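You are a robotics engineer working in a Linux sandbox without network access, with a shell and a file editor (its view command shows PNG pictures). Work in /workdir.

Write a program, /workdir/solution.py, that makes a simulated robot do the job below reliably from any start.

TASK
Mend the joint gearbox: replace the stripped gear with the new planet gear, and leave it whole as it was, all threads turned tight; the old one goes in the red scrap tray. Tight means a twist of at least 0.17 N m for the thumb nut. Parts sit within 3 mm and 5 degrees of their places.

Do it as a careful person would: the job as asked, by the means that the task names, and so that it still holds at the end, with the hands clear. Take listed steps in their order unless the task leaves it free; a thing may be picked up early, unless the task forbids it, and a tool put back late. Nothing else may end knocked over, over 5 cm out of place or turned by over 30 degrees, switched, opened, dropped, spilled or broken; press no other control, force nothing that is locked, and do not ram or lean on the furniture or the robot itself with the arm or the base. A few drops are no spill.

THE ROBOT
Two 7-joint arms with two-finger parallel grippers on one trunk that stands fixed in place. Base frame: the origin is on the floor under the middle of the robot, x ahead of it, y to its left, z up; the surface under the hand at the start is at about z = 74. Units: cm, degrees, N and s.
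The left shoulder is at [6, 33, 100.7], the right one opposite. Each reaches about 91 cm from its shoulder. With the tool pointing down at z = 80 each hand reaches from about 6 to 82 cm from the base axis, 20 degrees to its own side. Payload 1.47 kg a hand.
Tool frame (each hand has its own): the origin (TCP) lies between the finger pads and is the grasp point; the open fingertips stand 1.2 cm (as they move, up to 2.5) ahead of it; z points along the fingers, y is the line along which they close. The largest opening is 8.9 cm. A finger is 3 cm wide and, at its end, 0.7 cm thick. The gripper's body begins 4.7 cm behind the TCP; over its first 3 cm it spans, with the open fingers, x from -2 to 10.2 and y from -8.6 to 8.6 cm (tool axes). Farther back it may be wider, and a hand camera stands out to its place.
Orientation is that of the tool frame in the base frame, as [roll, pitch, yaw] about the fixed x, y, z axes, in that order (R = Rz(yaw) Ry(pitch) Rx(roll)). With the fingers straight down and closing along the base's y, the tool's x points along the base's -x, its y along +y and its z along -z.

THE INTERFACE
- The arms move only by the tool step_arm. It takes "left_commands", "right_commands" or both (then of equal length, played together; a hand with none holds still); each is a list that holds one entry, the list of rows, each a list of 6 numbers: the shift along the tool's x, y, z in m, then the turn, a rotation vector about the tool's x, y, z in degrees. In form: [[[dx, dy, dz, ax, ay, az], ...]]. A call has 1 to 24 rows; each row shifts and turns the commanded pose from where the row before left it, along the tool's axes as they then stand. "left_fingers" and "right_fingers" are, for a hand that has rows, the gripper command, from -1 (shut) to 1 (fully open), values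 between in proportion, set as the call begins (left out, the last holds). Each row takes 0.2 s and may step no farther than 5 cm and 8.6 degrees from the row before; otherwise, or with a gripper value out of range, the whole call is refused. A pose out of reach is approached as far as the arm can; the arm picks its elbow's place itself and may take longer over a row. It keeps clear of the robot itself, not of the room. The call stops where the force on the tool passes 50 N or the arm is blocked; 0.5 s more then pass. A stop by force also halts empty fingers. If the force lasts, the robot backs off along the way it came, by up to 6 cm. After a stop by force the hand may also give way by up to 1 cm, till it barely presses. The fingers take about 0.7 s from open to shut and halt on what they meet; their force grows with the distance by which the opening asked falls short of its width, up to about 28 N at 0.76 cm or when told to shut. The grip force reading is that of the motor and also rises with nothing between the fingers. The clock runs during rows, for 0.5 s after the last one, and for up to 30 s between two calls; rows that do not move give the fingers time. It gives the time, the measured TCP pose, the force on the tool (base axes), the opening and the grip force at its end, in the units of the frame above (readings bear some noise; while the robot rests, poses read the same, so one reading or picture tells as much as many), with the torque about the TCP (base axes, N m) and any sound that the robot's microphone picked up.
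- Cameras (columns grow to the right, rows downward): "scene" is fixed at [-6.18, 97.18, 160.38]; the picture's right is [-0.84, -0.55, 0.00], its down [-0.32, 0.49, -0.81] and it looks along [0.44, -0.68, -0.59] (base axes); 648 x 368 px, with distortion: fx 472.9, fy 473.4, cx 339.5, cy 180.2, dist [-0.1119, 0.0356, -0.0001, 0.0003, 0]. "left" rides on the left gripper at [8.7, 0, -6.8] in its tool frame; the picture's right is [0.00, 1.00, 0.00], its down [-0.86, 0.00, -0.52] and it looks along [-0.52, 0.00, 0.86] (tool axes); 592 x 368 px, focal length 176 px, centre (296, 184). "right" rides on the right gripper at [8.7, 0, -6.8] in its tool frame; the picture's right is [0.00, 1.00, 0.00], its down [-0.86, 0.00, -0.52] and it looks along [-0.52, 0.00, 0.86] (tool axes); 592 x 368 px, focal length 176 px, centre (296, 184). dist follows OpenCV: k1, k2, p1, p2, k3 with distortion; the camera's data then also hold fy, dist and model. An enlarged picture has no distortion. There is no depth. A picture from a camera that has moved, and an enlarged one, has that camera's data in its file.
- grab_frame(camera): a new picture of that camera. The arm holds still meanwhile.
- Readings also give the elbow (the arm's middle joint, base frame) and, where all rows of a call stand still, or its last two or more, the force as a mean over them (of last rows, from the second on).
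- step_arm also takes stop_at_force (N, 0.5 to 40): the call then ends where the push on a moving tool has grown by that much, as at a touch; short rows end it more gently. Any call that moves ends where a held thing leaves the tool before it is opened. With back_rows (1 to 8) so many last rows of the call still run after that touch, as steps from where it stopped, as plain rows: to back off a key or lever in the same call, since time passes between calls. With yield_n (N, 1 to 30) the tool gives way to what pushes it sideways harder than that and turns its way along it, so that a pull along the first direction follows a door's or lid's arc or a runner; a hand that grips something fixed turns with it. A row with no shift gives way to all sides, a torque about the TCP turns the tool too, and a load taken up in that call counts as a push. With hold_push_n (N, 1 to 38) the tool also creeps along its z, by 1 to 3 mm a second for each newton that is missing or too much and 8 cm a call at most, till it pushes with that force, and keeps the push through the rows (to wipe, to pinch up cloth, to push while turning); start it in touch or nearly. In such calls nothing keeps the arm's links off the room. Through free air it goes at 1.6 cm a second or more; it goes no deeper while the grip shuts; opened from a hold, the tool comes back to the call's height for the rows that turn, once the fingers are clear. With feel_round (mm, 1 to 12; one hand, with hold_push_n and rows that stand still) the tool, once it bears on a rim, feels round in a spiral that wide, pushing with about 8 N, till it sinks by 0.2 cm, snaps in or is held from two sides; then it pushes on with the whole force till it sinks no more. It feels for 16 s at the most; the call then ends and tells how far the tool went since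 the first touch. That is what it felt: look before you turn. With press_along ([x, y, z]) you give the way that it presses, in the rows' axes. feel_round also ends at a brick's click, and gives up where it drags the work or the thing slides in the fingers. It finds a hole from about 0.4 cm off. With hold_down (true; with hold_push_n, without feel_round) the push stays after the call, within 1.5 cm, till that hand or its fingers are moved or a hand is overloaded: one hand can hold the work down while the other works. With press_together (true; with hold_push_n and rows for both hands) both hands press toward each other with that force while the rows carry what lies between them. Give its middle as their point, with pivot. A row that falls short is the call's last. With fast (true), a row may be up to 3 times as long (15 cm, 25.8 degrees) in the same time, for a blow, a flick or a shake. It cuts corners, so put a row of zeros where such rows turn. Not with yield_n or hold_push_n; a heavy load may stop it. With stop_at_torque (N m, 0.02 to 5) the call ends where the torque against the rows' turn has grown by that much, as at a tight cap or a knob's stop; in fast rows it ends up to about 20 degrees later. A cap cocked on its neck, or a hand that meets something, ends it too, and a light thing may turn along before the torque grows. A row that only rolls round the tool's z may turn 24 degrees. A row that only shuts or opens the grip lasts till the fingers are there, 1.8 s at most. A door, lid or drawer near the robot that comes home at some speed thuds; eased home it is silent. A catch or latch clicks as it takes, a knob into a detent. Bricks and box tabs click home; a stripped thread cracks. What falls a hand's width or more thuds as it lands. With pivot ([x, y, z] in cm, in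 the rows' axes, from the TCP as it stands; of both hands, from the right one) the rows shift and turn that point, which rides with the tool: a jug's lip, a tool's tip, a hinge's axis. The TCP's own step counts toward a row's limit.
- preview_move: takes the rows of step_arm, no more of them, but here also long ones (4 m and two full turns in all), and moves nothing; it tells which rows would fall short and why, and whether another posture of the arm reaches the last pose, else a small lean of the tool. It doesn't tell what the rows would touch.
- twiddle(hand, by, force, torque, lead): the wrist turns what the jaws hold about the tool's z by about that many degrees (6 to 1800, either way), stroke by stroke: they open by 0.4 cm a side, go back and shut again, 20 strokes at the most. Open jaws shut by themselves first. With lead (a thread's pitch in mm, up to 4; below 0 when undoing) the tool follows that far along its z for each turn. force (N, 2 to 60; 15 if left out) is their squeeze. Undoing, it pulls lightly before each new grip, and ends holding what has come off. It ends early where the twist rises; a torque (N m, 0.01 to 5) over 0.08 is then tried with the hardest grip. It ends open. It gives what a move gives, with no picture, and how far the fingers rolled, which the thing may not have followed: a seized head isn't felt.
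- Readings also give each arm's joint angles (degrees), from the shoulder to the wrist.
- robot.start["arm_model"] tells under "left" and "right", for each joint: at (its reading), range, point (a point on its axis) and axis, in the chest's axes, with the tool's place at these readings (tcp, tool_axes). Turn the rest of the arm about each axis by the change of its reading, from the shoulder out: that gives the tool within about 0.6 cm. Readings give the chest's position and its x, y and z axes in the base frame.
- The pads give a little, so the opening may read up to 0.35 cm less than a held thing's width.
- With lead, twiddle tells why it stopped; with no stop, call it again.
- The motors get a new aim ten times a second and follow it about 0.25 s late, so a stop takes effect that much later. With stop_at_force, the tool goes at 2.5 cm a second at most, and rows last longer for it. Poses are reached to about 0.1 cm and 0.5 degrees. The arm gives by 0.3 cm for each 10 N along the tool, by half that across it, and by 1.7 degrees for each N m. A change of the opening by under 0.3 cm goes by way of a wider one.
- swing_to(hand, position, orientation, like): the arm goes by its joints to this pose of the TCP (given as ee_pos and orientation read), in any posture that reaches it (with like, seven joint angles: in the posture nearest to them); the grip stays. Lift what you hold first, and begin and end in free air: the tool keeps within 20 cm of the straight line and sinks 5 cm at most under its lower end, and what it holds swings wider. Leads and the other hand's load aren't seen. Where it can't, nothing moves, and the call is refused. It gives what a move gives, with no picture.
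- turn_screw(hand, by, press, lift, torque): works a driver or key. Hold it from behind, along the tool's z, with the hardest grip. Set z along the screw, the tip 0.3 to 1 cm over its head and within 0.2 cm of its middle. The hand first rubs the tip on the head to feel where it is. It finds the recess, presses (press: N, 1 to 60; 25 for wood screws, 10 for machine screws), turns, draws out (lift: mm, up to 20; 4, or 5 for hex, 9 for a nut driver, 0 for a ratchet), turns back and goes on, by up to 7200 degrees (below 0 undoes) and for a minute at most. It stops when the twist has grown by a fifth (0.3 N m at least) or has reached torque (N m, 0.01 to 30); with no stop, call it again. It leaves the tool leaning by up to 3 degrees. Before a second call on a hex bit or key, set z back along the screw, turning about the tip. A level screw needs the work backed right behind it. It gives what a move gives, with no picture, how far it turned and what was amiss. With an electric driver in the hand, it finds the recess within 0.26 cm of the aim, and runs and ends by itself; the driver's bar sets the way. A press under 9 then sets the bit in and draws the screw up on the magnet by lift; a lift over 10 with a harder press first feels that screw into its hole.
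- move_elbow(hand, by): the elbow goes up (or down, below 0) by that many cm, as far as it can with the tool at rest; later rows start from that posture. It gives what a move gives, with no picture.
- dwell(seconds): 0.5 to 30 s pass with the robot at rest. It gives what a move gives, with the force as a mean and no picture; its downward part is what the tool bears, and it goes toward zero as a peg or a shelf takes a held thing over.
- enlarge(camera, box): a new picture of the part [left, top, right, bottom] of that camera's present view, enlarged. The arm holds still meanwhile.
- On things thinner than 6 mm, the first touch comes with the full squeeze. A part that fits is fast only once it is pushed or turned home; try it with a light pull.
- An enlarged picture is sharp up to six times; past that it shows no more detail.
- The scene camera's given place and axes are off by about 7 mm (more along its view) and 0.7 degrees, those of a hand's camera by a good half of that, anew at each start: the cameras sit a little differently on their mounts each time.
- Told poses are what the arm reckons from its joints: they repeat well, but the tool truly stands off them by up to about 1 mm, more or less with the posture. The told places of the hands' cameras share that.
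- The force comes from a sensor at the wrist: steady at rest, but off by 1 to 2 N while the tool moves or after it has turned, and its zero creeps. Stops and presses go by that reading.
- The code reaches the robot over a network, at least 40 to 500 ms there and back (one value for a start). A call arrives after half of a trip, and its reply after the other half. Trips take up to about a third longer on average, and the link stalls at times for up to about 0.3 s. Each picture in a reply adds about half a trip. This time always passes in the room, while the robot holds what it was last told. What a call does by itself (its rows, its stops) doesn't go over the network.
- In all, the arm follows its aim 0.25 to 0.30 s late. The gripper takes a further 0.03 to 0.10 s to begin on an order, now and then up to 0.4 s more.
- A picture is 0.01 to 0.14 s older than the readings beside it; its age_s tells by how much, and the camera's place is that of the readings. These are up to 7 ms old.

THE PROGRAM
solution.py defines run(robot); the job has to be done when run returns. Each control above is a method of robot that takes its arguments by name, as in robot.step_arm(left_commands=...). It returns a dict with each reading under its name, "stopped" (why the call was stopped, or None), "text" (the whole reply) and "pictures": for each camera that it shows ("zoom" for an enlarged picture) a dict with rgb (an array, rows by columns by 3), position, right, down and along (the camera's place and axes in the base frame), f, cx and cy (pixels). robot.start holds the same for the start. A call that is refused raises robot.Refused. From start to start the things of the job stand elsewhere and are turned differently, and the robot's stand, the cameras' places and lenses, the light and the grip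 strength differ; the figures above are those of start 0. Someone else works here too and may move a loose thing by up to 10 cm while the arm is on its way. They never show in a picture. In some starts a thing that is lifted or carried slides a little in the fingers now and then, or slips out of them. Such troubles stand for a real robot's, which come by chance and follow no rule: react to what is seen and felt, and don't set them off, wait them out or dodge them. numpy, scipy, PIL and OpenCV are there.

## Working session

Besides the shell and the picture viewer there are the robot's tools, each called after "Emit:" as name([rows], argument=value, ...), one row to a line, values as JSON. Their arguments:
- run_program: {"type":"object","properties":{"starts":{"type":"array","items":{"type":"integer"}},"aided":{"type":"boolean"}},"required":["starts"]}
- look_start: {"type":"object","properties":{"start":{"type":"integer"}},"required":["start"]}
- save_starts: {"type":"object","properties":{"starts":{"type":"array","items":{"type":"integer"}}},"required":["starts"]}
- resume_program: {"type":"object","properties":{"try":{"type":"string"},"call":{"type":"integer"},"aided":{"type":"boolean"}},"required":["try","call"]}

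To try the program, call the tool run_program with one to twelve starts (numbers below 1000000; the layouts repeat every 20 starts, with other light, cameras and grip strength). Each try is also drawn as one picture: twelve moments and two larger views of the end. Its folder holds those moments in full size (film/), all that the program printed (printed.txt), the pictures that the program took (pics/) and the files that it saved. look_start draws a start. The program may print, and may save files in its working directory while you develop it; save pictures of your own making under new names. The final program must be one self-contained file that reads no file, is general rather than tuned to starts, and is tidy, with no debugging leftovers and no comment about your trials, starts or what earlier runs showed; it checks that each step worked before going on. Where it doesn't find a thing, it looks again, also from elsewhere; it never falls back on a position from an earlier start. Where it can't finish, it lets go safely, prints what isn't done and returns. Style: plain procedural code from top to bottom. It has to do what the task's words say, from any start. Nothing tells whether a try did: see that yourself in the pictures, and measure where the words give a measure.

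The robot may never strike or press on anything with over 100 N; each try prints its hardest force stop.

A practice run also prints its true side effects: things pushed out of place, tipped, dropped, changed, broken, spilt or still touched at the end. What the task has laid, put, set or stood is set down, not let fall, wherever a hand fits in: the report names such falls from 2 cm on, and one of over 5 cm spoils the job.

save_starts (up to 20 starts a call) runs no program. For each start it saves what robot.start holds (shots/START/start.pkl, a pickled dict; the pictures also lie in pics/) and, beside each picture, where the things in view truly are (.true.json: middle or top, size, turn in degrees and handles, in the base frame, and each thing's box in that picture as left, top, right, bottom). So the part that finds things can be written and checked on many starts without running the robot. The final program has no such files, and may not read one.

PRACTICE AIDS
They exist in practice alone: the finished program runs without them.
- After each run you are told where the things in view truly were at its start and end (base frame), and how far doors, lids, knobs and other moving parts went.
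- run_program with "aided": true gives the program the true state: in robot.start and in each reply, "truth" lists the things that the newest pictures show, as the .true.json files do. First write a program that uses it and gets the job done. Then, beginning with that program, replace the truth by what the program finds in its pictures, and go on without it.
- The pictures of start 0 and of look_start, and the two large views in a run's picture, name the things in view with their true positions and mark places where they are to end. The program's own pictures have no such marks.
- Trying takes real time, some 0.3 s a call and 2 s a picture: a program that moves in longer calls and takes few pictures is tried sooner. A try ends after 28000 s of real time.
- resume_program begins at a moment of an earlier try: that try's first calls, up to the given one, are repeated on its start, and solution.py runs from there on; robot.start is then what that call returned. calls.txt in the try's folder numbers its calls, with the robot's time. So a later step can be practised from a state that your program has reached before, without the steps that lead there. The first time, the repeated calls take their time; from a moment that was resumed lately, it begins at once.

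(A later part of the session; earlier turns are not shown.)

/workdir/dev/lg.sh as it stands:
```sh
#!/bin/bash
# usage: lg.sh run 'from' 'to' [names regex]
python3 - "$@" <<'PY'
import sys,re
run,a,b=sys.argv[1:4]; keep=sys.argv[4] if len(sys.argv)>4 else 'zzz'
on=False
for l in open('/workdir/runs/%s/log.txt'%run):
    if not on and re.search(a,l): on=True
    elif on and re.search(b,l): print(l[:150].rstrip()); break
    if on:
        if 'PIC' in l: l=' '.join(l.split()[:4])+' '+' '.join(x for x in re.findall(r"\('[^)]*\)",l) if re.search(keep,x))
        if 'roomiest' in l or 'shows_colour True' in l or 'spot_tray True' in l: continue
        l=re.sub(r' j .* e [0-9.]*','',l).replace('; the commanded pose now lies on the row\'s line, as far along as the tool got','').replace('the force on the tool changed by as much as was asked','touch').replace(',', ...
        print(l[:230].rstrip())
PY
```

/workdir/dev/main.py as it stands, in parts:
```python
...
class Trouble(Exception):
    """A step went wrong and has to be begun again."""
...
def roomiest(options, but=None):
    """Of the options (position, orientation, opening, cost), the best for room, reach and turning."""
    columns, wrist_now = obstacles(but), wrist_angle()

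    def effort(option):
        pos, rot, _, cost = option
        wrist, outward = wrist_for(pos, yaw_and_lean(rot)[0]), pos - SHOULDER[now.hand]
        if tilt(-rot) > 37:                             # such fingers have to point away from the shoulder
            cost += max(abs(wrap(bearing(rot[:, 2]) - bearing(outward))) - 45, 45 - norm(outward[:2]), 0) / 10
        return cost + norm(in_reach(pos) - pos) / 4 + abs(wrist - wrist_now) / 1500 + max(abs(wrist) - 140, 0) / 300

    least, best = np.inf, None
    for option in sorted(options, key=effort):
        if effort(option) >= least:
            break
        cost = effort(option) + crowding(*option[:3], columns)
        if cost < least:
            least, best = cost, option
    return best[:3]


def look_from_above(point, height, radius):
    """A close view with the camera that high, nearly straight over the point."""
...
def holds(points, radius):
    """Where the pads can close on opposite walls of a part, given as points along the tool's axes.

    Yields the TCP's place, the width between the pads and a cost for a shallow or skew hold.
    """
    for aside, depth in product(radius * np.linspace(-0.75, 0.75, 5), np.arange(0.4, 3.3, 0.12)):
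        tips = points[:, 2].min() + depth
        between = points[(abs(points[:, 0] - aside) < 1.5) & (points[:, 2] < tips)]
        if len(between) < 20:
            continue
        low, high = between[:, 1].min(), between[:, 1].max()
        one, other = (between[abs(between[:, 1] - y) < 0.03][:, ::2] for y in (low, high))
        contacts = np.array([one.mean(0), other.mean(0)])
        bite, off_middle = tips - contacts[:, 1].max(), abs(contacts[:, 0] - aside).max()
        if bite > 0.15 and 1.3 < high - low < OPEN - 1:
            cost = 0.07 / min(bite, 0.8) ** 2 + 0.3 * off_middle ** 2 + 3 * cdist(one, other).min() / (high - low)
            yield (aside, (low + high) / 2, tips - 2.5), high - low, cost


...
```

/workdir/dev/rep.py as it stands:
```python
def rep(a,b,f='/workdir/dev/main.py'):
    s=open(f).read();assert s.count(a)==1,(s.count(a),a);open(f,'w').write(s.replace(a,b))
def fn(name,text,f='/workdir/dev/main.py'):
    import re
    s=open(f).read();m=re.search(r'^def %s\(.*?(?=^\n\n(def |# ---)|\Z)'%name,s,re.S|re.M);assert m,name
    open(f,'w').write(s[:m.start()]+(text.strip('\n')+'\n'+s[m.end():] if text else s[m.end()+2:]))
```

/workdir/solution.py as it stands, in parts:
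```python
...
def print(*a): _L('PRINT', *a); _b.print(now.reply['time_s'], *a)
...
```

Emit:
run_program(starts=[24,33,34,39,29,37,15,41,50,53,55,18], aided=true)

```text
start 24: the program ran to its end; ended at 974 s after 448 calls; force stops 0; side effects: none; picture: runs/015_start24/film.png
truly, at the start (base frame, cm): joint motor middle [41.2, -14.7, 78.2], turned -106.0 degrees; ring gear middle [41.2, -14.7, 78.9], turned -16.0 degrees; sun gear middle [41.2, -14.7, 79.6], turned -106.0 degrees; planet gear middle [45.1, -15.8, 79.6], turned -16.0 degrees; planet gear middle [56.3, -7.3, 75.3], turned -73.0 degrees; planet gear middle [38.2, -17.5, 79.6], turned -136.0 degrees; keeper plate middle [42.2, -15.0, 81.9], turned -106.0 degrees; thumb nut middle [45.1, -15.8, 82.4], turned -106.0 degrees; thumb nut middle [40.2, -10.8, 82.4], turned -106.0 degrees; thumb nut middle [38.3, -17.5, 82.4], turned -106.0 degrees; stripped gear middle [40.2, -10.9, 79.6], turned 104.0 degrees; red scrap tray top [56.5, 10.5, 74.4], turned -90.0 degrees; scrap tray middle [56.5, 10.5, 75.5], turned -90.0 degrees; black plug middle [37.0, -41.9, 74.6], turned 0.0 degrees; red plug middle [43.2, -41.9, 74.7], turned 0.0 degrees; orange plug middle [49.4, -41.9, 74.7], turned 0.0 degrees
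truly, at the end (base frame, cm): joint motor middle [41.1, -14.7, 78.2], turned -106.0 degrees; ring gear middle [41.1, -14.7, 78.9], turned -16.0 degrees; sun gear middle [41.1, -14.7, 79.6], turned -106.0 degrees; planet gear middle [45.0, -15.8, 79.6], turned -16.0 degrees; planet gear middle [40.2, -10.8, 79.6], turned -88.0 degrees; planet gear middle [38.2, -17.6, 79.6], turned -136.0 degrees; keeper plate middle [42.1, -15.1, 81.9], turned -106.0 degrees; thumb nut middle [45.0, -15.8, 82.5], turned -178.0 degrees; thumb nut middle [40.1, -10.8, 82.5], turned -143.0 degrees; thumb nut middle [38.2, -17.6, 82.5], turned -151.0 degrees; stripped gear middle [56.5, 10.6, 75.7], turned 134.0 degrees; red scrap tray top [56.5, 10.5, 74.4], turned -90.0 degrees; black plug middle [37.0, -41.9, 74.6], turned 0.0 degrees; red plug middle [43.2, -41.9, 74.7], turned 0.0 degrees; orange plug middle [49.4, -41.9, 74.7], turned 0.0 degrees
974.4 The gearbox is mended.

start 33: the program ran to its end; ended at 1014 s after 450 calls; force stops 0; side effects: none; picture: runs/015_start33/film.png
truly, at the start (base frame, cm): joint motor middle [44.8, -11.0, 78.2], turned -63.0 degrees; ring gear middle [44.8, -11.0, 78.9], turned 27.0 degrees; sun gear middle [44.8, -11.0, 79.6], turned -63.0 degrees; planet gear middle [48.4, -9.1, 79.6], turned 27.0 degrees; planet gear middle [61.2, -0.2, 75.3], turned -68.0 degrees; planet gear middle [44.6, -15.0, 79.6], turned -93.0 degrees; keeper plate middle [45.7, -10.5, 81.9], turned -63.0 degrees; thumb nut middle [48.4, -9.1, 82.4], turned -63.0 degrees; thumb nut middle [41.4, -8.8, 82.4], turned -63.0 degrees; thumb nut middle [44.6, -15.0, 82.4], turned -63.0 degrees; stripped gear middle [41.4, -8.8, 79.6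], turned 147.0 degrees; red scrap tray top [56.5, 10.5, 74.4], turned -90.0 degrees; scrap tray middle [56.5, 10.5, 75.5], turned -90.0 degrees; black plug middle [37.0, -41.9, 74.6], turned 0.0 degrees; red plug middle [43.2, -41.9, 74.7], turned 0.0 degrees; orange plug middle [49.4, -41.9, 74.7], turned 0.0 degrees
truly, at the end (base frame, cm): joint motor middle [44.7, -11.0, 78.2], turned -63.0 degrees; ring gear middle [44.7, -11.0, 78.9], turned 27.0 degrees; sun gear middle [44.7, -11.0, 79.6], turned -63.0 degrees; planet gear middle [48.3, -9.1, 79.6], turned 27.0 degrees; planet gear middle [41.3, -8.8, 79.6], turned -92.0 degrees; planet gear middle [44.5, -15.1, 79.6], turned -93.0 degrees; keeper plate middle [45.7, -10.5, 81.9], turned -63.0 degrees; thumb nut middle [48.3, -9.1, 82.5], turned -37.0 degrees; thumb nut middle [41.3, -8.8, 82.5], turned 49.0 degrees; thumb nut middle [44.5, -15.1, 82.4], turned 166.0 degrees; stripped gear middle [56.6, 10.6, 75.7], turned 158.0 degrees; red scrap tray top [56.5, 10.5, 74.4], turned -90.0 degrees; black plug middle [37.0, -41.9, 74.6], turned 0.0 degrees; red plug middle [43.2, -41.9, 74.7], turned 0.0 degrees; orange plug middle [49.4, -41.9, 74.7], turned 0.0 degrees
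1014.3 The gearbox is mended.

start 34: the program ran to its end; ended at 1100 s after 441 calls; force stops 0; side effects: none; picture: runs/015_start34/film.png
truly, at the start (base frame, cm): joint motor middle [32.7, -17.7, 78.2], turned -78.0 degrees; ring gear middle [32.7, -17.7, 78.9], turned 12.0 degrees; sun gear middle [32.7, -17.7, 79.6], turned -78.0 degrees; planet gear middle [36.6, -16.8, 79.6], turned 12.0 degrees; planet gear middle [54.1, -23.9, 75.3], turned -122.0 degrees; planet gear middle [31.4, -21.6, 79.6], turned -108.0 degrees; keeper plate middle [33.7, -17.5, 81.9], turned -78.0 degrees; thumb nut middle [36.6, -16.8, 82.4], turned -78.0 degrees; thumb nut middle [29.9, -14.7, 82.4], turned -78.0 degrees; thumb nut middle [31.4, -21.6, 82.4], turned -78.0 degrees; stripped gear middle [30.0, -14.8, 79.6], turned 132.0 degrees; red scrap tray top [50.9, -3.9, 74.4], turned 83.0 degrees; orange plug middle [39.4, -36.9, 74.7], turned 0.0 degrees; red plug middle [33.2, -36.9, 74.7], turned 0.0 degrees; scrap tray middle [50.9, -3.9, 75.5], turned 83.0 degrees; gearbox leaflet middle [71.1, -1.0, 87.3], turned -89.0 degrees
truly, at the end (base frame, cm): joint motor middle [32.6, -17.8, 78.2], turned -78.0 degrees; ring gear middle [32.6, -17.8, 78.9], turned 12.0 degrees; sun gear middle [32.6, -17.8, 79.6], turned -78.0 degrees; planet gear middle [36.6, -16.9, 79.6], turned 12.0 degrees; planet gear middle [29.9, -14.8, 79.6], turned -155.0 degrees; planet gear middle [31.4, -21.6, 79.6], turned -108.0 degrees; keeper plate middle [33.7, -17.5, 81.9], turned -78.0 degrees; thumb nut middle [36.6, -16.9, 82.5], turned -38.0 degrees; thumb nut middle [29.9, -14.8, 82.5], turned -24.0 degrees; thumb nut middle [31.4, -21.6,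 82.5], turned -155.0 degrees; stripped gear middle [50.9, -3.9, 75.7], turned 133.0 degrees; red scrap tray top [50.9, -3.9, 74.4], turned 83.0 degrees; red plug middle [33.2, -36.9, 74.7], turned 0.0 degrees; black plug middle [27.0, -36.9, 74.6], turned 0.0 degrees; orange plug middle [39.4, -36.9, 74.7], turned 0.0 degrees
624.9 Trying to put on the first thumb nut: the fingers did not close on the first thumb nut.
1100.2 The gearbox is mended.

start 39: the program ran to its end; ended at 1629 s after 644 calls; force stops 0; side effects: none; picture: runs/015_start39/film.png
truly, at the start (base frame, cm): joint motor middle [42.8, -13.3, 78.2], turned -86.0 degrees; ring gear middle [42.8, -13.3, 78.9], turned 4.0 degrees; sun gear middle [42.8, -13.3, 79.6], turned -86.0 degrees; planet gear middle [46.9, -13.1, 79.6], turned 4.0 degrees; planet gear middle [58.7, -22.4, 75.3], turned 160.0 degrees; planet gear middle [41.0, -17.0, 79.6], turned -116.0 degrees; keeper plate middle [43.9, -13.3, 81.9], turned -86.0 degrees; thumb nut middle [46.9, -13.1, 82.4], turned -86.0 degrees; thumb nut middle [40.6, -10.0, 82.4], turned -86.0 degrees; thumb nut middle [41.0, -17.0, 82.4], turned -86.0 degrees; stripped gear middle [40.6, -10.0, 79.6], turned 124.0 degrees; red scrap tray top [62.7, -4.5, 74.4], turned -28.0 degrees; black plug middle [37.0, -41.9, 74.6], turned 0.0 degrees; red plug middle [43.2, -41.9, 74.7], turned 0.0 degrees; orange plug middle [49.4, -41.9, 74.7], turned 0.0 degrees; scrap tray middle [62.7, -4.5, 75.5], turned -28.0 degrees
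truly, at the end (base frame, cm): joint motor middle [42.8, -13.3, 78.2], turned -86.0 degrees; ring gear middle [42.8, -13.3, 78.9], turned 4.0 degrees; sun gear middle [42.8, -13.3, 79.6], turned -86.0 degrees; planet gear middle [46.9, -13.1, 79.6], turned 4.0 degrees; planet gear middle [40.6, -9.9, 79.6], turned 124.0 degrees; planet gear middle [41.0, -17.0, 79.6], turned -116.0 degrees; keeper plate middle [43.8, -13.3, 81.9], turned -86.0 degrees; thumb nut middle [46.8, -13.1, 82.4], turned -132.0 degrees; thumb nut middle [40.6, -10.0, 82.4], turned 157.0 degrees; thumb nut middle [41.0, -17.0, 82.4], turned 132.0 degrees; stripped gear middle [62.8, -4.5, 75.7], turned 124.0 degrees; red scrap tray top [62.7, -4.5, 74.4], turned -28.0 degrees; black plug middle [37.0, -41.9, 74.6], turned 0.0 degrees; red plug middle [43.2, -41.9, 74.7], turned 0.0 degrees; orange plug middle [49.4, -41.9, 74.7], turned 0.0 degrees
281.1 Trying to take off the second thumb nut: the second thumb nut slipped out of the fingers.
442.6 Trying to take off the keeper plate: the keeper plate slipped out of the fingers.
704.3 Trying to put on the keeper plate: the fingers did not close on the keeper plate.
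949.0 Trying to put on the second thumb nut: the second thumb nut slipped out of the fingers.
1159.4 Trying to put on the second thumb nut: the second thumb nut slipped out of the fingers.
1628.3 The gearbox is mended.

start 29: the program ran to its end; ended at 1088 s after 469 calls; force stops 0; side effects: none; picture: runs/015_start29/film.png
truly, at the start (base frame, cm): joint motor middle [30.1, -5.6, 78.2], turned -84.0 degrees; ring gear middle [30.1, -5.6, 78.9], turned 6.0 degrees; sun gear middle [30.1, -5.6, 79.6], turned -84.0 degrees; planet gear middle [34.1, -5.2, 79.6], turned 6.0 degrees; planet gear middle [50.8, -8.2, 75.3], turned -137.0 degrees; planet gear middle [28.5, -9.4, 79.6], turned -114.0 degrees; keeper plate middle [31.1, -5.5, 81.9], turned -84.0 degrees; thumb nut middle [34.1, -5.2, 82.4], turned -84.0 degrees; thumb nut middle [27.7, -2.4, 82.4], turned -84.0 degrees; thumb nut middle [28.5, -9.4, 82.4], turned -84.0 degrees; stripped gear middle [27.7, -2.4, 79.6], turned 126.0 degrees; red scrap tray top [46.5, 5.5, 74.4], turned -90.0 degrees; scrap tray middle [46.5, 5.5, 75.5], turned -90.0 degrees; gearbox leaflet middle [72.4, -11.2, 87.3], turned -78.0 degrees; orange plug middle [39.4, -46.9, 74.7], turned 0.0 degrees; red plug middle [33.2, -46.9, 74.7], turned 0.0 degrees
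truly, at the end (base frame, cm): joint motor middle [30.1, -5.7, 78.2], turned -84.0 degrees; ring gear middle [30.1, -5.7, 78.9], turned 6.0 degrees; sun gear middle [30.1, -5.7, 79.6], turned -84.0 degrees; planet gear middle [34.1, -5.2, 79.6], turned 7.0 degrees; planet gear middle [27.7, -2.4, 79.6], turned -42.0 degrees; planet gear middle [28.5, -9.4, 79.6], turned -113.0 degrees; keeper plate middle [31.2, -5.6, 81.9], turned -84.0 degrees; thumb nut middle [34.1, -5.2, 82.5], turned 120.0 degrees; thumb nut middle [27.7, -2.4, 82.5], turned 15.0 degrees; thumb nut middle [28.5, -9.4, 82.4], turned -73.0 degrees; stripped gear middle [46.5, 5.5, 75.7], turned 126.0 degrees; red scrap tray top [46.5, 5.5, 74.4], turned -90.0 degrees; red plug middle [33.2, -46.9, 74.7], turned 0.0 degrees; black plug middle [27.0, -46.9, 74.6], turned 0.0 degrees; orange plug middle [39.4, -46.9, 74.7], turned 0.0 degrees
372.4 Trying to take off the third thumb nut: the third thumb nut slipped out of the fingers.
1088.3 The gearbox is mended.

start 37: the program ran to its end; ended at 953 s after 426 calls; force stops 0; side effects: none; picture: runs/015_start37/film.png
truly, at the start (base frame, cm): joint motor middle [30.8, -6.2, 78.2], turned -94.0 degrees; ring gear middle [30.8, -6.2, 78.9], turned -4.0 degrees; sun gear middle [30.8, -6.2, 79.6], turned -94.0 degrees; planet gear middle [34.9, -6.4, 79.6], turned -4.0 degrees; planet gear middle [54.1, -10.7, 75.3], turned 118.0 degrees; planet gear middle [28.6, -9.5, 79.6], turned -124.0 degrees; keeper plate middle [31.9, -6.2, 81.9], turned -94.0 degrees; thumb nut middle [34.9, -6.4, 82.4], turned -94.0 degrees; thumb nut middle [29.0, -2.5, 82.4], turned -94.0 degrees; thumb nut middle [28.6, -9.5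, 82.4], turned -94.0 degrees; stripped gear middle [29.1, -2.6, 79.6], turned 116.0 degrees; red scrap tray top [51.7, 7.3, 74.4], turned -145.0 degrees; orange plug middle [39.4, -31.9, 74.7], turned 0.0 degrees; scrap tray middle [51.7, 7.3, 75.5], turned -145.0 degrees; red plug middle [33.2, -31.9, 74.7], turned 0.0 degrees; black plug middle [27.0, -31.9, 74.6], turned 0.0 degrees
truly, at the end (base frame, cm): joint motor middle [30.6, -6.2, 78.2], turned -94.0 degrees; ring gear middle [30.7, -6.2, 78.9], turned -4.0 degrees; sun gear middle [30.7, -6.2, 79.6], turned -94.0 degrees; planet gear middle [34.7, -6.5, 79.6], turned -4.0 degrees; planet gear middle [28.9, -2.6, 79.6], turned 116.0 degrees; planet gear middle [28.4, -9.6, 79.6], turned -124.0 degrees; keeper plate middle [31.6, -6.2, 81.9], turned -94.0 degrees; thumb nut middle [34.7, -6.5, 82.5], turned 174.0 degrees; thumb nut middle [28.9, -2.6, 82.5], turned -39.0 degrees; thumb nut middle [28.4, -9.6, 82.5], turned -66.0 degrees; stripped gear middle [51.6, 7.3, 75.7], turned 117.0 degrees; red scrap tray top [51.7, 7.3, 74.4], turned -145.0 degrees; red plug middle [33.2, -31.9, 74.7], turned 0.0 degrees; black plug middle [27.0, -31.9, 74.6], turned 0.0 degrees; orange plug middle [39.4, -31.9, 74.7], turned 0.0 degrees
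952.5 The gearbox is mended.

start 15: the program ran to its end; ended at 977 s after 425 calls; force stops 0; side effects: none; picture: runs/015_start15/film.png
truly, at the start (base frame, cm): joint motor middle [55.7, 6.1, 78.2], turned -97.0 degrees; ring gear middle [55.7, 6.1, 78.9], turned -7.0 degrees; sun gear middle [55.7, 6.1, 79.6], turned -97.0 degrees; planet gear middle [59.7, 5.6, 79.6], turned -7.0 degrees; planet gear middle [51.6, -8.2, 75.3], turned 8.0 degrees; planet gear middle [53.3, 2.8, 79.6], turned -127.0 degrees; keeper plate middle [56.7, 6.0, 81.9], turned -97.0 degrees; thumb nut middle [59.7, 5.6, 82.4], turned -97.0 degrees; thumb nut middle [54.1, 9.8, 82.4], turned -97.0 degrees; thumb nut middle [53.3, 2.8, 82.4], turned -97.0 degrees; stripped gear middle [54.1, 9.7, 79.6], turned 113.0 degrees; red scrap tray top [51.5, 25.5, 74.4], turned -90.0 degrees; scrap tray middle [51.5, 25.5, 75.5], turned -90.0 degrees; red plug middle [38.2, -26.9, 74.7], turned 0.0 degrees; black plug middle [32.0, -26.9, 74.6], turned 0.0 degrees; orange plug middle [44.4, -26.9, 74.7], turned 0.0 degrees
truly, at the end (base frame, cm): joint motor middle [55.7, 6.2, 78.2], turned -97.0 degrees; ring gear middle [55.7, 6.2, 78.9], turned -7.0 degrees; sun gear middle [55.7, 6.2, 79.6], turned -97.0 degrees; planet gear middle [59.7, 5.7, 79.6], turned -7.0 degrees; planet gear middle [54.1, 9.9, 79.6], turned 41.0 degrees; planet gear middle [53.2, 2.9, 79.6], turned -127.0 degrees; keeper plate middle [56.7, 6.1, 81.9], turned -97.0 degrees; thumb nut middle [59.7, 5.7, 82.5], turned 82.0 degrees; thumb nut middle [54.1, 9.9, 82.5], turned 145.0 degrees; thumb nut middle [53.2, 2.9, 82.5], turned 18.0 degrees; stripped gear middle [51.6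, 25.5, 75.7], turned 147.0 degrees; red scrap tray top [51.5, 25.5, 74.4], turned -90.0 degrees; black plug middle [32.0, -26.9, 74.6], turned 0.0 degrees; red plug middle [38.2, -26.9, 74.7], turned 0.0 degrees; orange plug middle [44.4, -26.9, 74.7], turned 0.0 degrees
976.8 The gearbox is mended.

start 41: the program ran to its end; ended at 1106 s after 429 calls; force stops 0; side effects: none; picture: runs/015_start41/film.png
truly, at the start (base frame, cm): joint motor middle [36.5, -3.5, 78.2], turned -81.0 degrees; ring gear middle [36.5, -3.5, 78.9], turned 9.0 degrees; sun gear middle [36.5, -3.5, 79.6], turned -81.0 degrees; planet gear middle [40.5, -2.9, 79.6], turned 9.0 degrees; planet gear middle [50.7, -22.7, 75.3], turned -2.0 degrees; planet gear middle [35.0, -7.3, 79.6], turned -111.0 degrees; keeper plate middle [37.5, -3.3, 81.9], turned -81.0 degrees; thumb nut middle [40.5, -2.9, 82.4], turned -81.0 degrees; thumb nut middle [34.0, -0.3, 82.4], turned -81.0 degrees; thumb nut middle [35.0, -7.2, 82.4], turned -81.0 degrees; stripped gear middle [34.0, -0.4, 79.6], turned 129.0 degrees; red scrap tray top [46.5, 15.5, 74.4], turned -90.0 degrees; scrap tray middle [46.5, 15.5, 75.5], turned -90.0 degrees; red plug middle [33.2, -36.9, 74.7], turned 0.0 degrees; orange plug middle [39.4, -36.9, 74.7], turned 0.0 degrees; black plug middle [27.0, -36.9, 74.6], turned 0.0 degrees
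truly, at the end (base frame, cm): joint motor middle [36.3, -3.6, 78.2], turned -82.0 degrees; ring gear middle [36.3, -3.6, 78.9], turned 8.0 degrees; sun gear middle [36.3, -3.6, 79.6], turned -82.0 degrees; planet gear middle [40.3, -3.0, 79.6], turned 8.0 degrees; planet gear middle [33.8, -0.4, 79.6], turned 33.0 degrees; planet gear middle [34.8, -7.3, 79.6], turned -112.0 degrees; keeper plate middle [37.4, -3.4, 81.9], turned -82.0 degrees; thumb nut middle [40.3, -3.0, 82.5], turned -72.0 degrees; thumb nut middle [33.8, -0.4, 82.4], turned -121.0 degrees; thumb nut middle [34.8, -7.3, 82.5], turned 146.0 degrees; stripped gear middle [46.5, 15.6, 75.7], turned 128.0 degrees; red scrap tray top [46.5, 15.5, 74.4], turned -90.0 degrees; red plug middle [33.2, -36.9, 74.7], turned 0.0 degrees; black plug middle [27.0, -36.9, 74.6], turned 0.0 degrees; orange plug middle [39.4, -36.9, 74.7], turned 0.0 degrees
274.3 Trying to take off the second thumb nut: the second thumb nut slipped out of the fingers.
1105.4 The gearbox is mended.

start 50: the program ran to its end; ended at 1173 s after 474 calls; force stops 0; side effects: none; picture: runs/015_start50/film.png
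truly, at the start (base frame, cm): joint motor middle [38.2, -15.3, 78.2], turned -64.0 degrees; ring gear middle [38.2, -15.3, 78.9], turned 26.0 degrees; sun gear middle [38.2, -15.3, 79.6], turned -64.0 degrees; planet gear middle [41.8, -13.5, 79.6], turned 26.0 degrees; planet gear middle [56.0, -24.7, 75.3], turned -120.0 degrees; planet gear middle [37.9, -19.4, 79.6], turned -94.0 degrees; keeper plate middle [39.1, -14.9, 81.9], turned -64.0 degrees; thumb nut middle [41.8, -13.5, 82.4], turned -64.0 degrees; thumb nut middle [34.8, -13.1, 82.4], turned -64.0 degrees; thumb nut middle [37.9, -19.4, 82.4], turned -64.0 degrees; stripped gear middle [34.9, -13.1, 79.6], turned 146.0 degrees; red scrap tray top [51.5, 5.5, 74.4], turned -90.0 degrees; scrap tray middle [51.5, 5.5, 75.5], turned -90.0 degrees; orange plug middle [44.4, -46.9, 74.7], turned 0.0 degrees; red plug middle [38.2, -46.9, 74.7], turned 0.0 degrees; black plug middle [32.0, -46.9, 74.6], turned 0.0 degrees
truly, at the end (base frame, cm): joint motor middle [37.3, -15.4, 78.2], turned -67.0 degrees; ring gear middle [37.3, -15.5, 78.9], turned 23.0 degrees; sun gear middle [37.3, -15.5, 79.6], turned -67.0 degrees; planet gear middle [41.0, -13.8, 79.6], turned 23.0 degrees; planet gear middle [34.1, -13.0, 79.6], turned -49.0 degrees; planet gear middle [36.9, -19.5, 79.6], turned -97.0 degrees; keeper plate middle [38.3, -15.0, 81.9], turned -67.0 degrees; thumb nut middle [41.0, -13.8, 82.4], turned -126.0 degrees; thumb nut middle [34.1, -13.0, 82.4], turned -77.0 degrees; thumb nut middle [36.9, -19.5, 82.4], turned -167.0 degrees; stripped gear middle [51.5, 5.7, 75.7], turned 142.0 degrees; red scrap tray top [51.5, 5.5, 74.4], turned -90.0 degrees; black plug middle [32.0, -46.9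, 74.6], turned 0.0 degrees; red plug middle [38.2, -46.9, 74.7], turned 0.0 degrees; orange plug middle [44.4, -46.9, 74.7], turned 0.0 degrees
453.1 Trying to take off the keeper plate: the keeper plate slipped out of the fingers.
508.2 Trying to take off the keeper plate: the fingers did not close on the keeper plate.
511.8 Trying to take off the keeper plate: the hand caught on something on its way up.
515.2 Trying to take off the keeper plate: the hand caught on something on its way up.
1172.8 The gearbox is mended.

start 53: the program ran to its end; ended at 1413 s after 659 calls; force stops 0; side effects: none; picture: runs/015_start53/film.png
truly, at the start (base frame, cm): joint motor middle [44.8, -11.0, 78.2], turned -63.0 degrees; ring gear middle [44.8, -11.0, 78.9], turned 27.0 degrees; sun gear middle [44.8, -11.0, 79.6], turned -63.0 degrees; planet gear middle [48.4, -9.1, 79.6], turned 27.0 degrees; planet gear middle [61.2, -0.2, 75.3], turned -68.0 degrees; planet gear middle [44.6, -15.0, 79.6], turned -93.0 degrees; keeper plate middle [45.7, -10.5, 81.9], turned -63.0 degrees; thumb nut middle [48.4, -9.1, 82.4], turned -63.0 degrees; thumb nut middle [41.4, -8.8, 82.4], turned -63.0 degrees; thumb nut middle [44.6, -15.0, 82.4], turned -63.0 degrees; stripped gear middle [41.4, -8.8, 79.6], turned 147.0 degrees; red scrap tray top [56.5, 10.5, 74.4], turned -90.0 degrees; scrap tray middle [56.5, 10.5, 75.5], turned -90.0 degrees; black plug middle [37.0, -41.9, 74.6], turned 0.0 degrees; red plug middle [43.2, -41.9, 74.7], turned 0.0 degrees; orange plug middle [49.4, -41.9, 74.7], turned 0.0 degrees
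truly, at the end (base frame, cm): joint motor middle [44.7, -11.0, 78.2], turned -63.0 degrees; ring gear middle [44.7, -11.0, 78.9], turned 27.0 degrees; sun gear middle [44.7, -11.0, 79.6], turned -63.0 degrees; planet gear middle [48.3, -9.1, 79.6], turned 27.0 degrees; planet gear middle [41.3, -8.8, 79.6], turned -92.0 degrees; planet gear middle [44.5, -15.0, 79.6], turned -93.0 degrees; keeper plate middle [45.6, -10.6, 81.9], turned -63.0 degrees; thumb nut middle [48.3, -9.1, 82.5], turned -2.0 degrees; thumb nut middle [41.3, -8.8, 82.5], turned -97.0 degrees; thumb nut middle [44.5, -15.0, 82.5], turned 136.0 degrees; stripped gear middle [56.7, 10.4, 75.7], turned 157.0 degrees; red scrap tray top [56.5, 10.5, 74.4], turned -90.0 degrees; black plug middle [37.0, -41.9, 74.6], turned 0.0 degrees; red plug middle [43.2, -41.9, 74.7], turned 0.0 degrees; orange plug middle [49.4, -41.9, 74.7], turned 0.0 degrees
857.1 Trying to put on the third thumb nut: the third thumb nut slipped out of the fingers.
1412.8 The gearbox is mended.

start 55: the program ran to its end; ended at 930 s after 425 calls; force stops 0; side effects: none; picture: runs/015_start55/film.png
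truly, at the start (base frame, cm): joint motor middle [55.7, 6.1, 78.2], turned -97.0 degrees; ring gear middle [55.7, 6.1, 78.9], turned -7.0 degrees; sun gear middle [55.7, 6.1, 79.6], turned -97.0 degrees; planet gear middle [59.7, 5.6, 79.6], turned -7.0 degrees; planet gear middle [51.6, -8.2, 75.3], turned 8.0 degrees; planet gear middle [53.3, 2.8, 79.6], turned -127.0 degrees; keeper plate middle [56.7, 5.9, 81.9], turned -97.0 degrees; thumb nut middle [59.7, 5.6, 82.4], turned -97.0 degrees; thumb nut middle [54.1, 9.8, 82.4], turned -97.0 degrees; thumb nut middle [53.3, 2.8, 82.4], turned -97.0 degrees; stripped gear middle [54.1, 9.7, 79.6], turned 113.0 degrees; red scrap tray top [51.5, 25.5, 74.4], turned -90.0 degrees; orange plug middle [44.4, -26.9, 74.7], turned 0.0 degrees; red plug middle [38.2, -26.9, 74.7], turned 0.0 degrees; black plug middle [32.0, -26.9, 74.6], turned 0.0 degrees; gearbox leaflet middle [77.4, -1.2, 87.3], turned -91.0 degrees
truly, at the end (base frame, cm): joint motor middle [55.8, 6.1, 78.2], turned -97.0 degrees; ring gear middle [55.8, 6.1, 78.9], turned -7.0 degrees; sun gear middle [55.8, 6.1, 79.6], turned -97.0 degrees; planet gear middle [59.8, 5.6, 79.6], turned -7.0 degrees; planet gear middle [54.2, 9.8, 79.6], turned 17.0 degrees; planet gear middle [53.4, 2.9, 79.6], turned -127.0 degrees; keeper plate middle [56.9, 6.0, 81.9], turned -97.0 degrees; thumb nut middle [59.8, 5.7, 82.5], turned -13.0 degrees; thumb nut middle [54.2, 9.8, 82.5], turned 101.0 degrees; thumb nut middle [53.4, 2.9, 82.4], turned -94.0 degrees; stripped gear middle [51.7, 25.4, 75.7], turned 144.0 degrees; red scrap tray top [51.5, 25.5, 74.4], turned -90.0 degrees; black plug middle [32.0, -26.9, 74.6], turned 0.0 degrees; red plug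 middle [38.2, -26.9, 74.7], turned 0.0 degrees; orange plug middle [44.4, -26.9, 74.7], turned 0.0 degrees
930.2 The gearbox is mended.

start 18: the program ran to its end; ended at 1053 s after 465 calls; force stops 0; side effects: none; picture: runs/015_start18/film.png
truly, at the start (base frame, cm): joint motor middle [53.8, -6.7, 78.2], turned -99.0 degrees; ring gear middle [53.8, -6.7, 78.9], turned -9.0 degrees; sun gear middle [53.8, -6.7, 79.6], turned -99.0 degrees; planet gear middle [57.9, -7.3, 79.6], turned -9.0 degrees; planet gear middle [53.5, -25.8, 75.3], turned -63.0 degrees; planet gear middle [51.3, -9.9, 79.6], turned -129.0 degrees; keeper plate middle [54.9, -6.8, 81.9], turned -99.0 degrees; thumb nut middle [57.8, -7.3, 82.4], turned -99.0 degrees; thumb nut middle [52.4, -2.9, 82.4], turned -99.0 degrees; thumb nut middle [51.3, -9.9, 82.4], turned -99.0 degrees; stripped gear middle [52.4, -3.0, 79.6], turned 111.0 degrees; red scrap tray top [56.5, 10.5, 74.4], turned -90.0 degrees; scrap tray middle [56.5, 10.5, 75.5], turned -90.0 degrees; black plug middle [37.0, -41.9, 74.6], turned 0.0 degrees
truly, at the end (base frame, cm): joint motor middle [53.8, -6.7, 78.2], turned -99.0 degrees; ring gear middle [53.8, -6.7, 78.9], turned -9.0 degrees; sun gear middle [53.8, -6.7, 79.6], turned -99.0 degrees; planet gear middle [57.8, -7.3, 79.6], turned -9.0 degrees; planet gear middle [52.3, -3.0, 79.6], turned -57.0 degrees; planet gear middle [51.3, -9.9, 79.6], turned -129.0 degrees; keeper plate middle [54.9, -6.8, 81.9], turned -99.0 degrees; thumb nut middle [57.8, -7.3, 82.5], turned -169.0 degrees; thumb nut middle [52.4, -2.9, 82.5], turned -153.0 degrees; thumb nut middle [51.3, -9.9, 82.5], turned -144.0 degrees; stripped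 gear middle [56.4, 10.5, 75.7], turned 111.0 degrees; red scrap tray top [56.5, 10.5, 74.4], turned -90.0 degrees; black plug middle [37.0, -41.9, 74.6], turned 0.0 degrees; red plug middle [43.2, -41.9, 74.7], turned 0.0 degrees; orange plug middle [49.4, -41.9, 74.7], turned 0.0 degrees
1052.8 The gearbox is mended.
```

```bash
cd /workdir; for s in 24 33 34 39 29 37 15 41 50 53 55 18; do echo -n "$s: "; grep -E '^<+ over_seat' runs/015_start$s/log.txt | awk '{printf "%s ", $3}'; grep twid runs/015_start$s/log.txt | sed 's/.*rolled: \([0-9.]*\) strokes: \([0-9]*\)\(.\{0,9\}\).*/\1:\2\3/' | tr '\n' ' '; echo; done; python3 dev/rec.py 015_start50 keepe 440 620 | cut -c1-250; python3 dev/rec.py 015_start53 thumb 850 1200 | cut -c1-250
```

```text
24: 0.03 0.04 0.08 -0.02 -0.01 0.01 0.10 0.12 0.07 0.09 15.0:2 stopped: 393.0:5 stopped: 70.0:4 stopped: 
33: -0.03 -0.02 0.09 0.05 -0.05 -0.00 0.20 0.11 0.07 0.08 1.0:2 stopped: 254.0:4 stopped: 321.0:4 stopped: 
34: 0.05 0.05 0.06 0.05 -0.13 -0.03 0.18 0.12 0.12 0.10 1.0:2 stopped: 63.0:3 stopped: 437.0:8 stopped: 
39: 0.00 0.05 0.07 0.03 -0.03 -0.04 0.06 0.10 None 0.07 0.05 121.0:3 stopped: 342.0:4 stopped: 84.0:3 stopped: 
29: -0.02 0.03 0.10 0.03 0.10 -0.04 0.10 0.10 0.09 0.02 1.0:2 stopped: 10.0:2 stopped: 37.0:2 stopped: 
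37: 0.04 0.00 0.10 0.02 -0.05 -0.04 0.13 0.06 0.02 0.05 236.0:3 stopped: 20.0:2 stopped: 312.0:4 stopped: 
15: 0.05 0.02 0.02 -0.04 0.11 -0.04 0.06 0.17 0.06 0.20 71.0:4 stopped: 231.0:4 stopped: 244.0:7 stopped: 
41: -0.02 0.01 0.05 0.05 -0.01 -0.08 0.05 0.11 0.04 0.05 193.0:6 stopped: 302.0:4 stopped: 136.0:4 stopped: 
50: 0.03 0.08 0.08 0.10 None 0.07 0.08 -0.09 0.04 0.08 0.10 0.04 118.0:3 stopped: 98.0:3 stopped: 161.0:3 stopped: 
53: -0.06 0.03 0.10 0.11 -0.06 -0.03 0.25 0.10 0.08 0.08 10.0:2 stopped: 1.0:2 stopped: 1.0:2 stopped: 
55: 0.02 -0.01 0.04 0.04 0.01 -0.05 0.11 0.06 0.06 0.02 28.0:2 stopped: 73.0:3 stopped: 71.0:2 stopped: 
18: 0.08 0.05 0.05 -0.00 0.05 -0.01 0.18 0.05 0.03 0.04 330.0:4 stopped: 234.0:7 stopped: 275.0:7 stopped: 
; pick 38.1 -15.3 84.36 lean 0 yaw -60 w 1.59
 453  the keeper plate slipped out of the fingers.
491 p36 lies 37.8 -15.4 82.8 t13 | true 38.8 -15.0 83.1 t12
 508  the fingers did not close on the keeper plate.
 511  the hand caught on something on its way up.
 515  the hand caught on something on its way up.; pick 37.4 -15.4 84.33 lean 0 yaw -14 w 1.59; set(0.03) 38.6 -35.0 77.41 lean 0 yaw -54 w 1.59
563 p41 stan 38.5 -35.0 75.0 t0 | true 39.6 -35.3 74.9 t0; pick 34.0 -13.0 82.26 lean 0 yaw -14 w 2.18; set(0.18) 51.4 5.8 78.37 lean 0 yaw -15 w 2.18
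; pick 39.1 -27.1 76.97 lean 0 yaw -29 w 2.37
 857  the third thumb nut slipped out of the fingers.
880 p90 lies 49.5 -32.6 74.9 t180 | true 49.5 -32.5 74.9 t180; pick 49.5 -32.4 76.94 lean -35 yaw -90 w 2.39; set(0.24) 54.3 -25.2 76.66 lean 55 yaw -130 w 2.39
974 p103 lies 57.2 -21.9 74.9 t180 | true 57.2 -21.9 74.9 t180; pick 56.7 -22.6 76.64 lean 55 yaw -135 w 2.37; set(0.16) 59.2 -19.6 76.90 lean -35 yaw 64 w 2.37
1054 p116 lies 60.6 -16.8 74.9 t180 | true 60.6 -16.8 74.9 t180; pick 60.5 -17.6 76.89 lean -35 yaw 75 w 2.39; set(0.22) 60.9 -23.2 76.64 lean 55 yaw -144 w 2.39
1179 p142 lies 62.2 -21.4 75.2 t83 | true 62.1 -21.4 75.2 t90; pick 62.2 -21.3 76.96 lean 0 yaw 7 w 2.6
```

```bash
cd /workdir/dev; ./lg.sh 015_start50 'slipped out' '> scrap' 'keepe|joint' | grep -v -E '^ ?(search|fit)' | cut -c1-190 | head -90
```

```text
PRINT Trying to take off the keeper plate: the keeper plate slipped out of the fingers.
> let_go t 453.1 call 181
 M 182 454.5 r step [38.18 -15.32 87.93] [180.0 -0.1 120.0] F [0.1 -0.1 -0.1] Mz -0.01 w 1.18
 let_go None
> take_off keeper plate t 454.5 call 182
 M 183 456.5 r step [38.05 -15.27 102.03] [179.7 0.0 120.1] F [-0.1 0.0 -0.2] Mz -0.01 w 8.88
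 M 184 458.6 r swin [38.02 -5.96 113.06] [179.9 -0.2 -179.8] F [1.3 -0.1 -0.9] Mz 0.01 w 8.88
PIC 27 call 185 (joint [38.2 -15.3 78.2] -64.0 0) (keepe [38.8 -15.0 83.1] -67.0 12)
 survey None [ 38.14 -15.31 78.3 ] 26.36
 M 186 461.9 r step [41.88 -17.54 92.49] [180.0 0.2 150.2] F [0.6 0.2 -0.4] Mz 0.01 w 8.88
PIC 28 call 187 (joint [38.2 -15.3 78.2] -64.0 0) (keepe [38.8 -15.0 83.1] -67.0 12)
 locate_box view [ 38.08 -15.37 78.3 ] 25.7
>> over_seat keeper plate t 461.9 call 187
 M 188 464.4 r step [38.06 -15.39 87.62] [-179.9 0.2 165.2] F [0.9 -0.2 -0.5] Mz 0.01 w 8.88
PIC 29 call 189 (joint [38.2 -15.3 78.2] -64.0 0) (keepe [38.8 -15.0 83.1] -67.0 12)
 over_seat None [ 38.17 -15.31 84.59]R(y26.3 t0.0)[0. 0. 1.]
>> find keeper plate t 464.4 call 189
 M 190 467.2 r step [38.08 -15.44 101.95] [-180.0 0.2 165.1] F [0.7 -0.3 -1.0] Mz 0.01 w 8.88
 M 191 469.7 r swin [38.04 -6.1 113.0] [-180.0 0.0 179.9] F [1.2 -0.3 -0.9] Mz 0.01 w 8.88
PIC 30 call 192 (joint [38.2 -15.3 78.2] -64.0 0) (keepe [38.8 -15.0 83.1] -67.0 12)
 sightings ()
 M 193 473.7 r step [41.71 -17.42 92.52] [-180.0 -0.1 150.0] F [0.6 -0.2 -0.2] Mz 0.01 w 8.88
PIC 31 call 194 (joint [38.2 -15.3 78.2] -64.0 0) (keepe [38.8 -15.0 83.1] -67.0 12)
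 locate_box view [ 38.11 -15.36 78.3 ] 25.64
 sightings ([ 37.95 -15.5  80.3 ])
>>> stands_near keeper plate [ 37.95 -15.5  80.3 ] t 473.7 call 194
 M 195 478.3 r step [38.07 -15.49 87.07] [-180.0 -0.1 60.0] F [-0.9 0.3 0.5] Mz -0.01 w 8.88
PIC 32 call 196 (joint [38.2 -15.3 78.2] -64.0 0) (keepe [38.8 -15.0 83.1] -67.0 12)
 stands_near False [ 38.17 -15.31 84.59]R(y26.3 t0.0)[0. 0. 1.]
>>> lies_near keeper plate [ 37.95 -15.5  80.3 ] t 478.3 call 196
 M 197 483.0 r step [43.42 -6.8 91.25] [180.0 0.1 158.6] F [0.7 -0.1 -0.5] Mz 0.01 w 8.88
PIC 33 call 198 (joint [38.2 -15.3 78.2] -64.0 0) (keepe [38.8 -15.0 83.1] -67.0 12)
 M 199 485.6 r step [42.57 -17.38 91.34] [179.9 0.1 158.5] F [0.8 0.3 -0.7] Mz 0.01 w 8.88
PIC 34 call 200 (joint [38.2 -15.3 78.2] -64.0 0) (keepe [38.8 -15.0 83.1] -67.0 12)
 M 201 488.1 r step [36.27 -25.58 91.34] [-179.8 -0.1 159.1] F [0.9 -0.1 -0.7] Mz 0.01 w 8.88
PIC 35 call 202 (joint [38.2 -15.3 78.2] -64.0 0) (keepe [38.8 -15.0 83.1] -67.0 12)
 M 203 491.4 r step [34.21 -14.09 91.28] [180.0 0.1 158.6] F [0.8 0.0 -0.6] Mz 0.01 w 8.88
PIC 36 call 204 (joint [38.2 -15.3 78.2] -64.0 0) (keepe [38.8 -15.0 83.1] -67.0 12)
 lies_near True [ 38.03 -15.5  81.87]R(y-96.9 t13.3)[-0.19 0.13 0.97]
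>>> stands_near keeper plate [ 38.03 -15.5  81.87] t 491.4 call 204
 M 205 499.7 r step [38.06 -15.49 87.05] [-179.6 -0.1 68.6] F [-0.8 0.3 0.6] Mz -0.01 w 8.88
PIC 37 call 206 (joint [38.2 -15.3 78.2] -64.0 0) (keepe [38.8 -15.0 83.1] -67.0 12)
 stands_near False [ 38.03 -15.5  81.87]R(y-96.9 t13.3)[-0.19 0.13 0.97]
 find False [ 38.03 -15.5  81.87]R(y-96.9 t13.3)[-0.19 0.13 0.97]
>> pick keeper plate t 499.7 call 206
 M 207 503.8 r step [37.76 -17.28 87.16] [-180.0 0.1 85.5] F [-0.4 0.2 0.3] Mz -0.01 w 3.44
 M 208 506.6 r step [37.78 -17.34 83.95] [-180.0 0.1 85.5] F [-0.1 -0.2 0.1] Mz 0.0 w 3.44
 M 209 508.2 r step [38.0 -17.45 84.1] [179.4 0.0 85.7] F [3.9 -3.8 2.5] Mz 0.07 w 0.0
PRINT Trying to take off the keeper plate: the fingers did not close on the keeper plate.
> let_go t 508.2 call 209
 M 210 510.1 r step [37.99 -17.48 83.99] [179.5 0.0 85.7] F [1.2 0.7 -3.2] Mz -0.01 w 1.11
 M 211 511.8 r step [37.58 -17.5 84.04] [-179.9 0.3 85.4] F [-5.2 -1.3 1.0] Mz -0.17 w 1.18 stopped in row 3 (right hand): touch
PRINT Trying to take off the keeper plate: the hand caught on something on its way up.
> let_go t 511.8 call 211
 M 212 513.6 r step [37.59 -17.51 83.75] [180.0 0.3 85.2] F [2.7 1.0 -6.7] Mz -0.04 w 2.33
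 M 213 515.2 r step [37.79 -17.58 84.15] [179.5 0.2 85.5] F [-0.4 -5.9 5.2] Mz 0.06 w 2.44 stopped in row 3 (right hand): touch
PRINT Trying to take off the keeper plate: the hand caught on something on its way up.
> let_go t 515.2 call 213
 M 214 517.1 r step [37.77 -17.6 84.13] [179.6 0.2 85.5] F [0.1 -0.2 0.0] Mz 0.0 w 3.59
 M 215 519.5 r step [37.75 -17.35 86.84] [179.7 0.2 85.5] F [0.0 -0.1 -0.2] Mz 0.0 w 3.59
 M 216 521.0 r step [37.81 -17.57 87.17] [179.6 0.2 85.5] F [0.0 -0.2 -0.1] Mz 0.0 w 3.59
 let_go None
> take_off keeper plate t 521.0 call 216
 M 217 523.0 r step [37.76 -17.62 101.98] [179.3 0.2 85.6] F [-0.1 -0.4 0.0] Mz 0.0 w 8.88
 M 218 525.6 r swin [38.04 -6.03 113.08] [179.9 0.1 -179.7] F [1.7 -0.4 -1.1] Mz 0.02 w 8.88
PIC 38 call 219 (joint [37.4 -15.4 78.2] -67.0 0) (keepe [38.4 -14.9 81.9] -67.0 0)
 survey None [ 38.11 -15.36 78.3 ] 25.64
 M 220 529.6 r step [41.68 -17.54 92.4] [180.0 -0.2 150.0] F [0.9 -0.5 -0.7] Mz 0.02 w 8.88
PIC 39 call 221 (joint [37.4 -15.4 78.2] -67.0 0) (keepe [38.4 -14.9 81.9] -67.0 0)
 locate_box view [ 37.36 -15.41 78.3 ] 23.49
>> over_seat keeper plate t 529.6 call 221
 M 222 532.1 r step [37.37 -15.39 87.67] [-179.6 0.0 165.1] F [1.5 -0.5 -0.8] Mz 0.02 w 8.88
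PIC 40 call 223 (joint [37.4 -15.4 78.2] -67.0 0) (keepe [38.4 -14.9 81.9] -67.0 0)
 over_seat 0.07 [ 37.36 -15.41 80.97]R(y23.5 t0.0)[0. 0. 1.]
>> pick keeper plate t 532.1 call 223
 M 224 534.8 r step [37.35 -15.4 87.07] [179.8 0.0 165.0] F [1.2 -0.1 -1.0] Mz 0.02 w 2.77
 M 225 537.4 r step [37.42 -15.41 84.3] [179.8 0.0 165.0] F [0.2 -0.1 0.2] Mz 0.0 w 2.77
 M 226 538.8 r step [37.43 -15.4 84.33] [179.8 0.1 165.1] F [0.6 0.3 0.3] Mz 0.02 w 1.59
 pick None [ 37.36 -15.41 80.97]R(y23.5 t0.0)[0. 0. 1.]
>> set_down t 538.8 call 226
 M 227 541.7 r step [37.41 -15.39 87.95] [179.8 0.0 165.0] F [0.1 -0.1 -0.8] Mz 0.0 w 1.59
 M 228 545.0 r step [38.55 -35.08 88.06] [-180.0 0.5 125.0] F [-0.7 0.3 -0.2] Mz -0.01 w 1.59
 M 229 550.8 r step [38.53 -35.03 78.45] [179.9 -0.1 125.1] F [0.0 -0.1 -0.6] Mz 0.0 w 1.59
 M 230 552.2 r step [38.52 -35.05 78.09] [179.9 -0.1 125.1] F [0.1 -0.1 -0.6] Mz 0.0 w 1.59
 M 231 554.5 r step [38.58 -35.05 77.41] [179.9 0.0 125.1] F [-0.2 0.2 0.0] Mz 0.0 w 1.59 stopped in row 7 (right hand): touch
 lower 0.03
 M 232 556.4 r step [38.59 -35.04 77.41] [-179.6 -0.2 125.1] F [-0.1 0.0 -0.1] Mz 0.0 w 2.81
 M 233 561.6 r step [38.62 -35.05 87.0] [-179.7 -0.2 125.1] F [-0.1 -0.1 -0.4] Mz -0.01 w 2.81
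 set_down None
>> find keeper plate t 561.6 call 233
```

```bash
cd /workdir/dev; python3 - <<'E'
from rep import *
rep('''            cost = 0.07 / min(bite, 0.8) ** 2 + 0.3 * off_middle ** 2 + 3 * cdist(one, other).min() / (high - low)
''','''            skew = cdist(one, other).min() / (high - low)
            cost = 0.07 / min(bite, 0.8) ** 2 + 3 * skew + 0.3 * off_middle ** 2 + max(abs(aside) - 1, 0) / 3
''')
rep("a cost for a shallow or skew hold.","a cost for a shallow, skew or one-sided hold.")
rep('''            least, best = cost, option
    return best[:3]
''','''            least, best = cost, option
    if best is None:
        raise Trouble("no pose of the hand will do")
    return best[:3]
''')
import ast,re
s=open('main.py').read(); t=ast.parse(s)
names=[n.name for n in t.body if isinstance(n,(ast.FunctionDef,ast.ClassDef))]+[x.id for n in t.body if isinstance(n,ast.Assign) for tt in n.targets for x in ast.walk(tt) if isinstance(x,ast.Name)]+[a.asname or a.name for n in t.body if isinstance(n,(ast.Import,ast.ImportFrom)) for a in n.names]
used=[x.id for x in ast.walk(t) if isinstance(x,ast.Name) and isinstance(x.ctx,ast.Load)]
print('unused',[n for n in names if n not in used])
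import builtins
for f in t.body:
    if isinstance(f,ast.FunctionDef):
        st={x.id for x in ast.walk(f) if isinstance(x,ast.Name) and isinstance(x.ctx,ast.Store)}|{a.arg for x in ast.walk(f) if isinstance(x,ast.arguments) for a in x.args+[y for y in (x.vararg,x.kwarg) if y]}|{x.name for x in ast.walk(f) if isinstance(x,(ast.FunctionDef,ast.ExceptHandler))}
        ld={x.id for x in ast.walk(f) if isinstance(x,ast.Name) and isinstance(x.ctx,ast.Load)}
        u=st-ld-{'_',f.name,None}; m=ld-st-set(names)-set(dir(builtins))
        if u or m: print(f.name,'unused',u,'undefined',m)
print(max(map(len,s.split('\n'))))
E
cp main.py ../solution.py; cp main.py main_016.py
```

```text
unused ['run']
120
```

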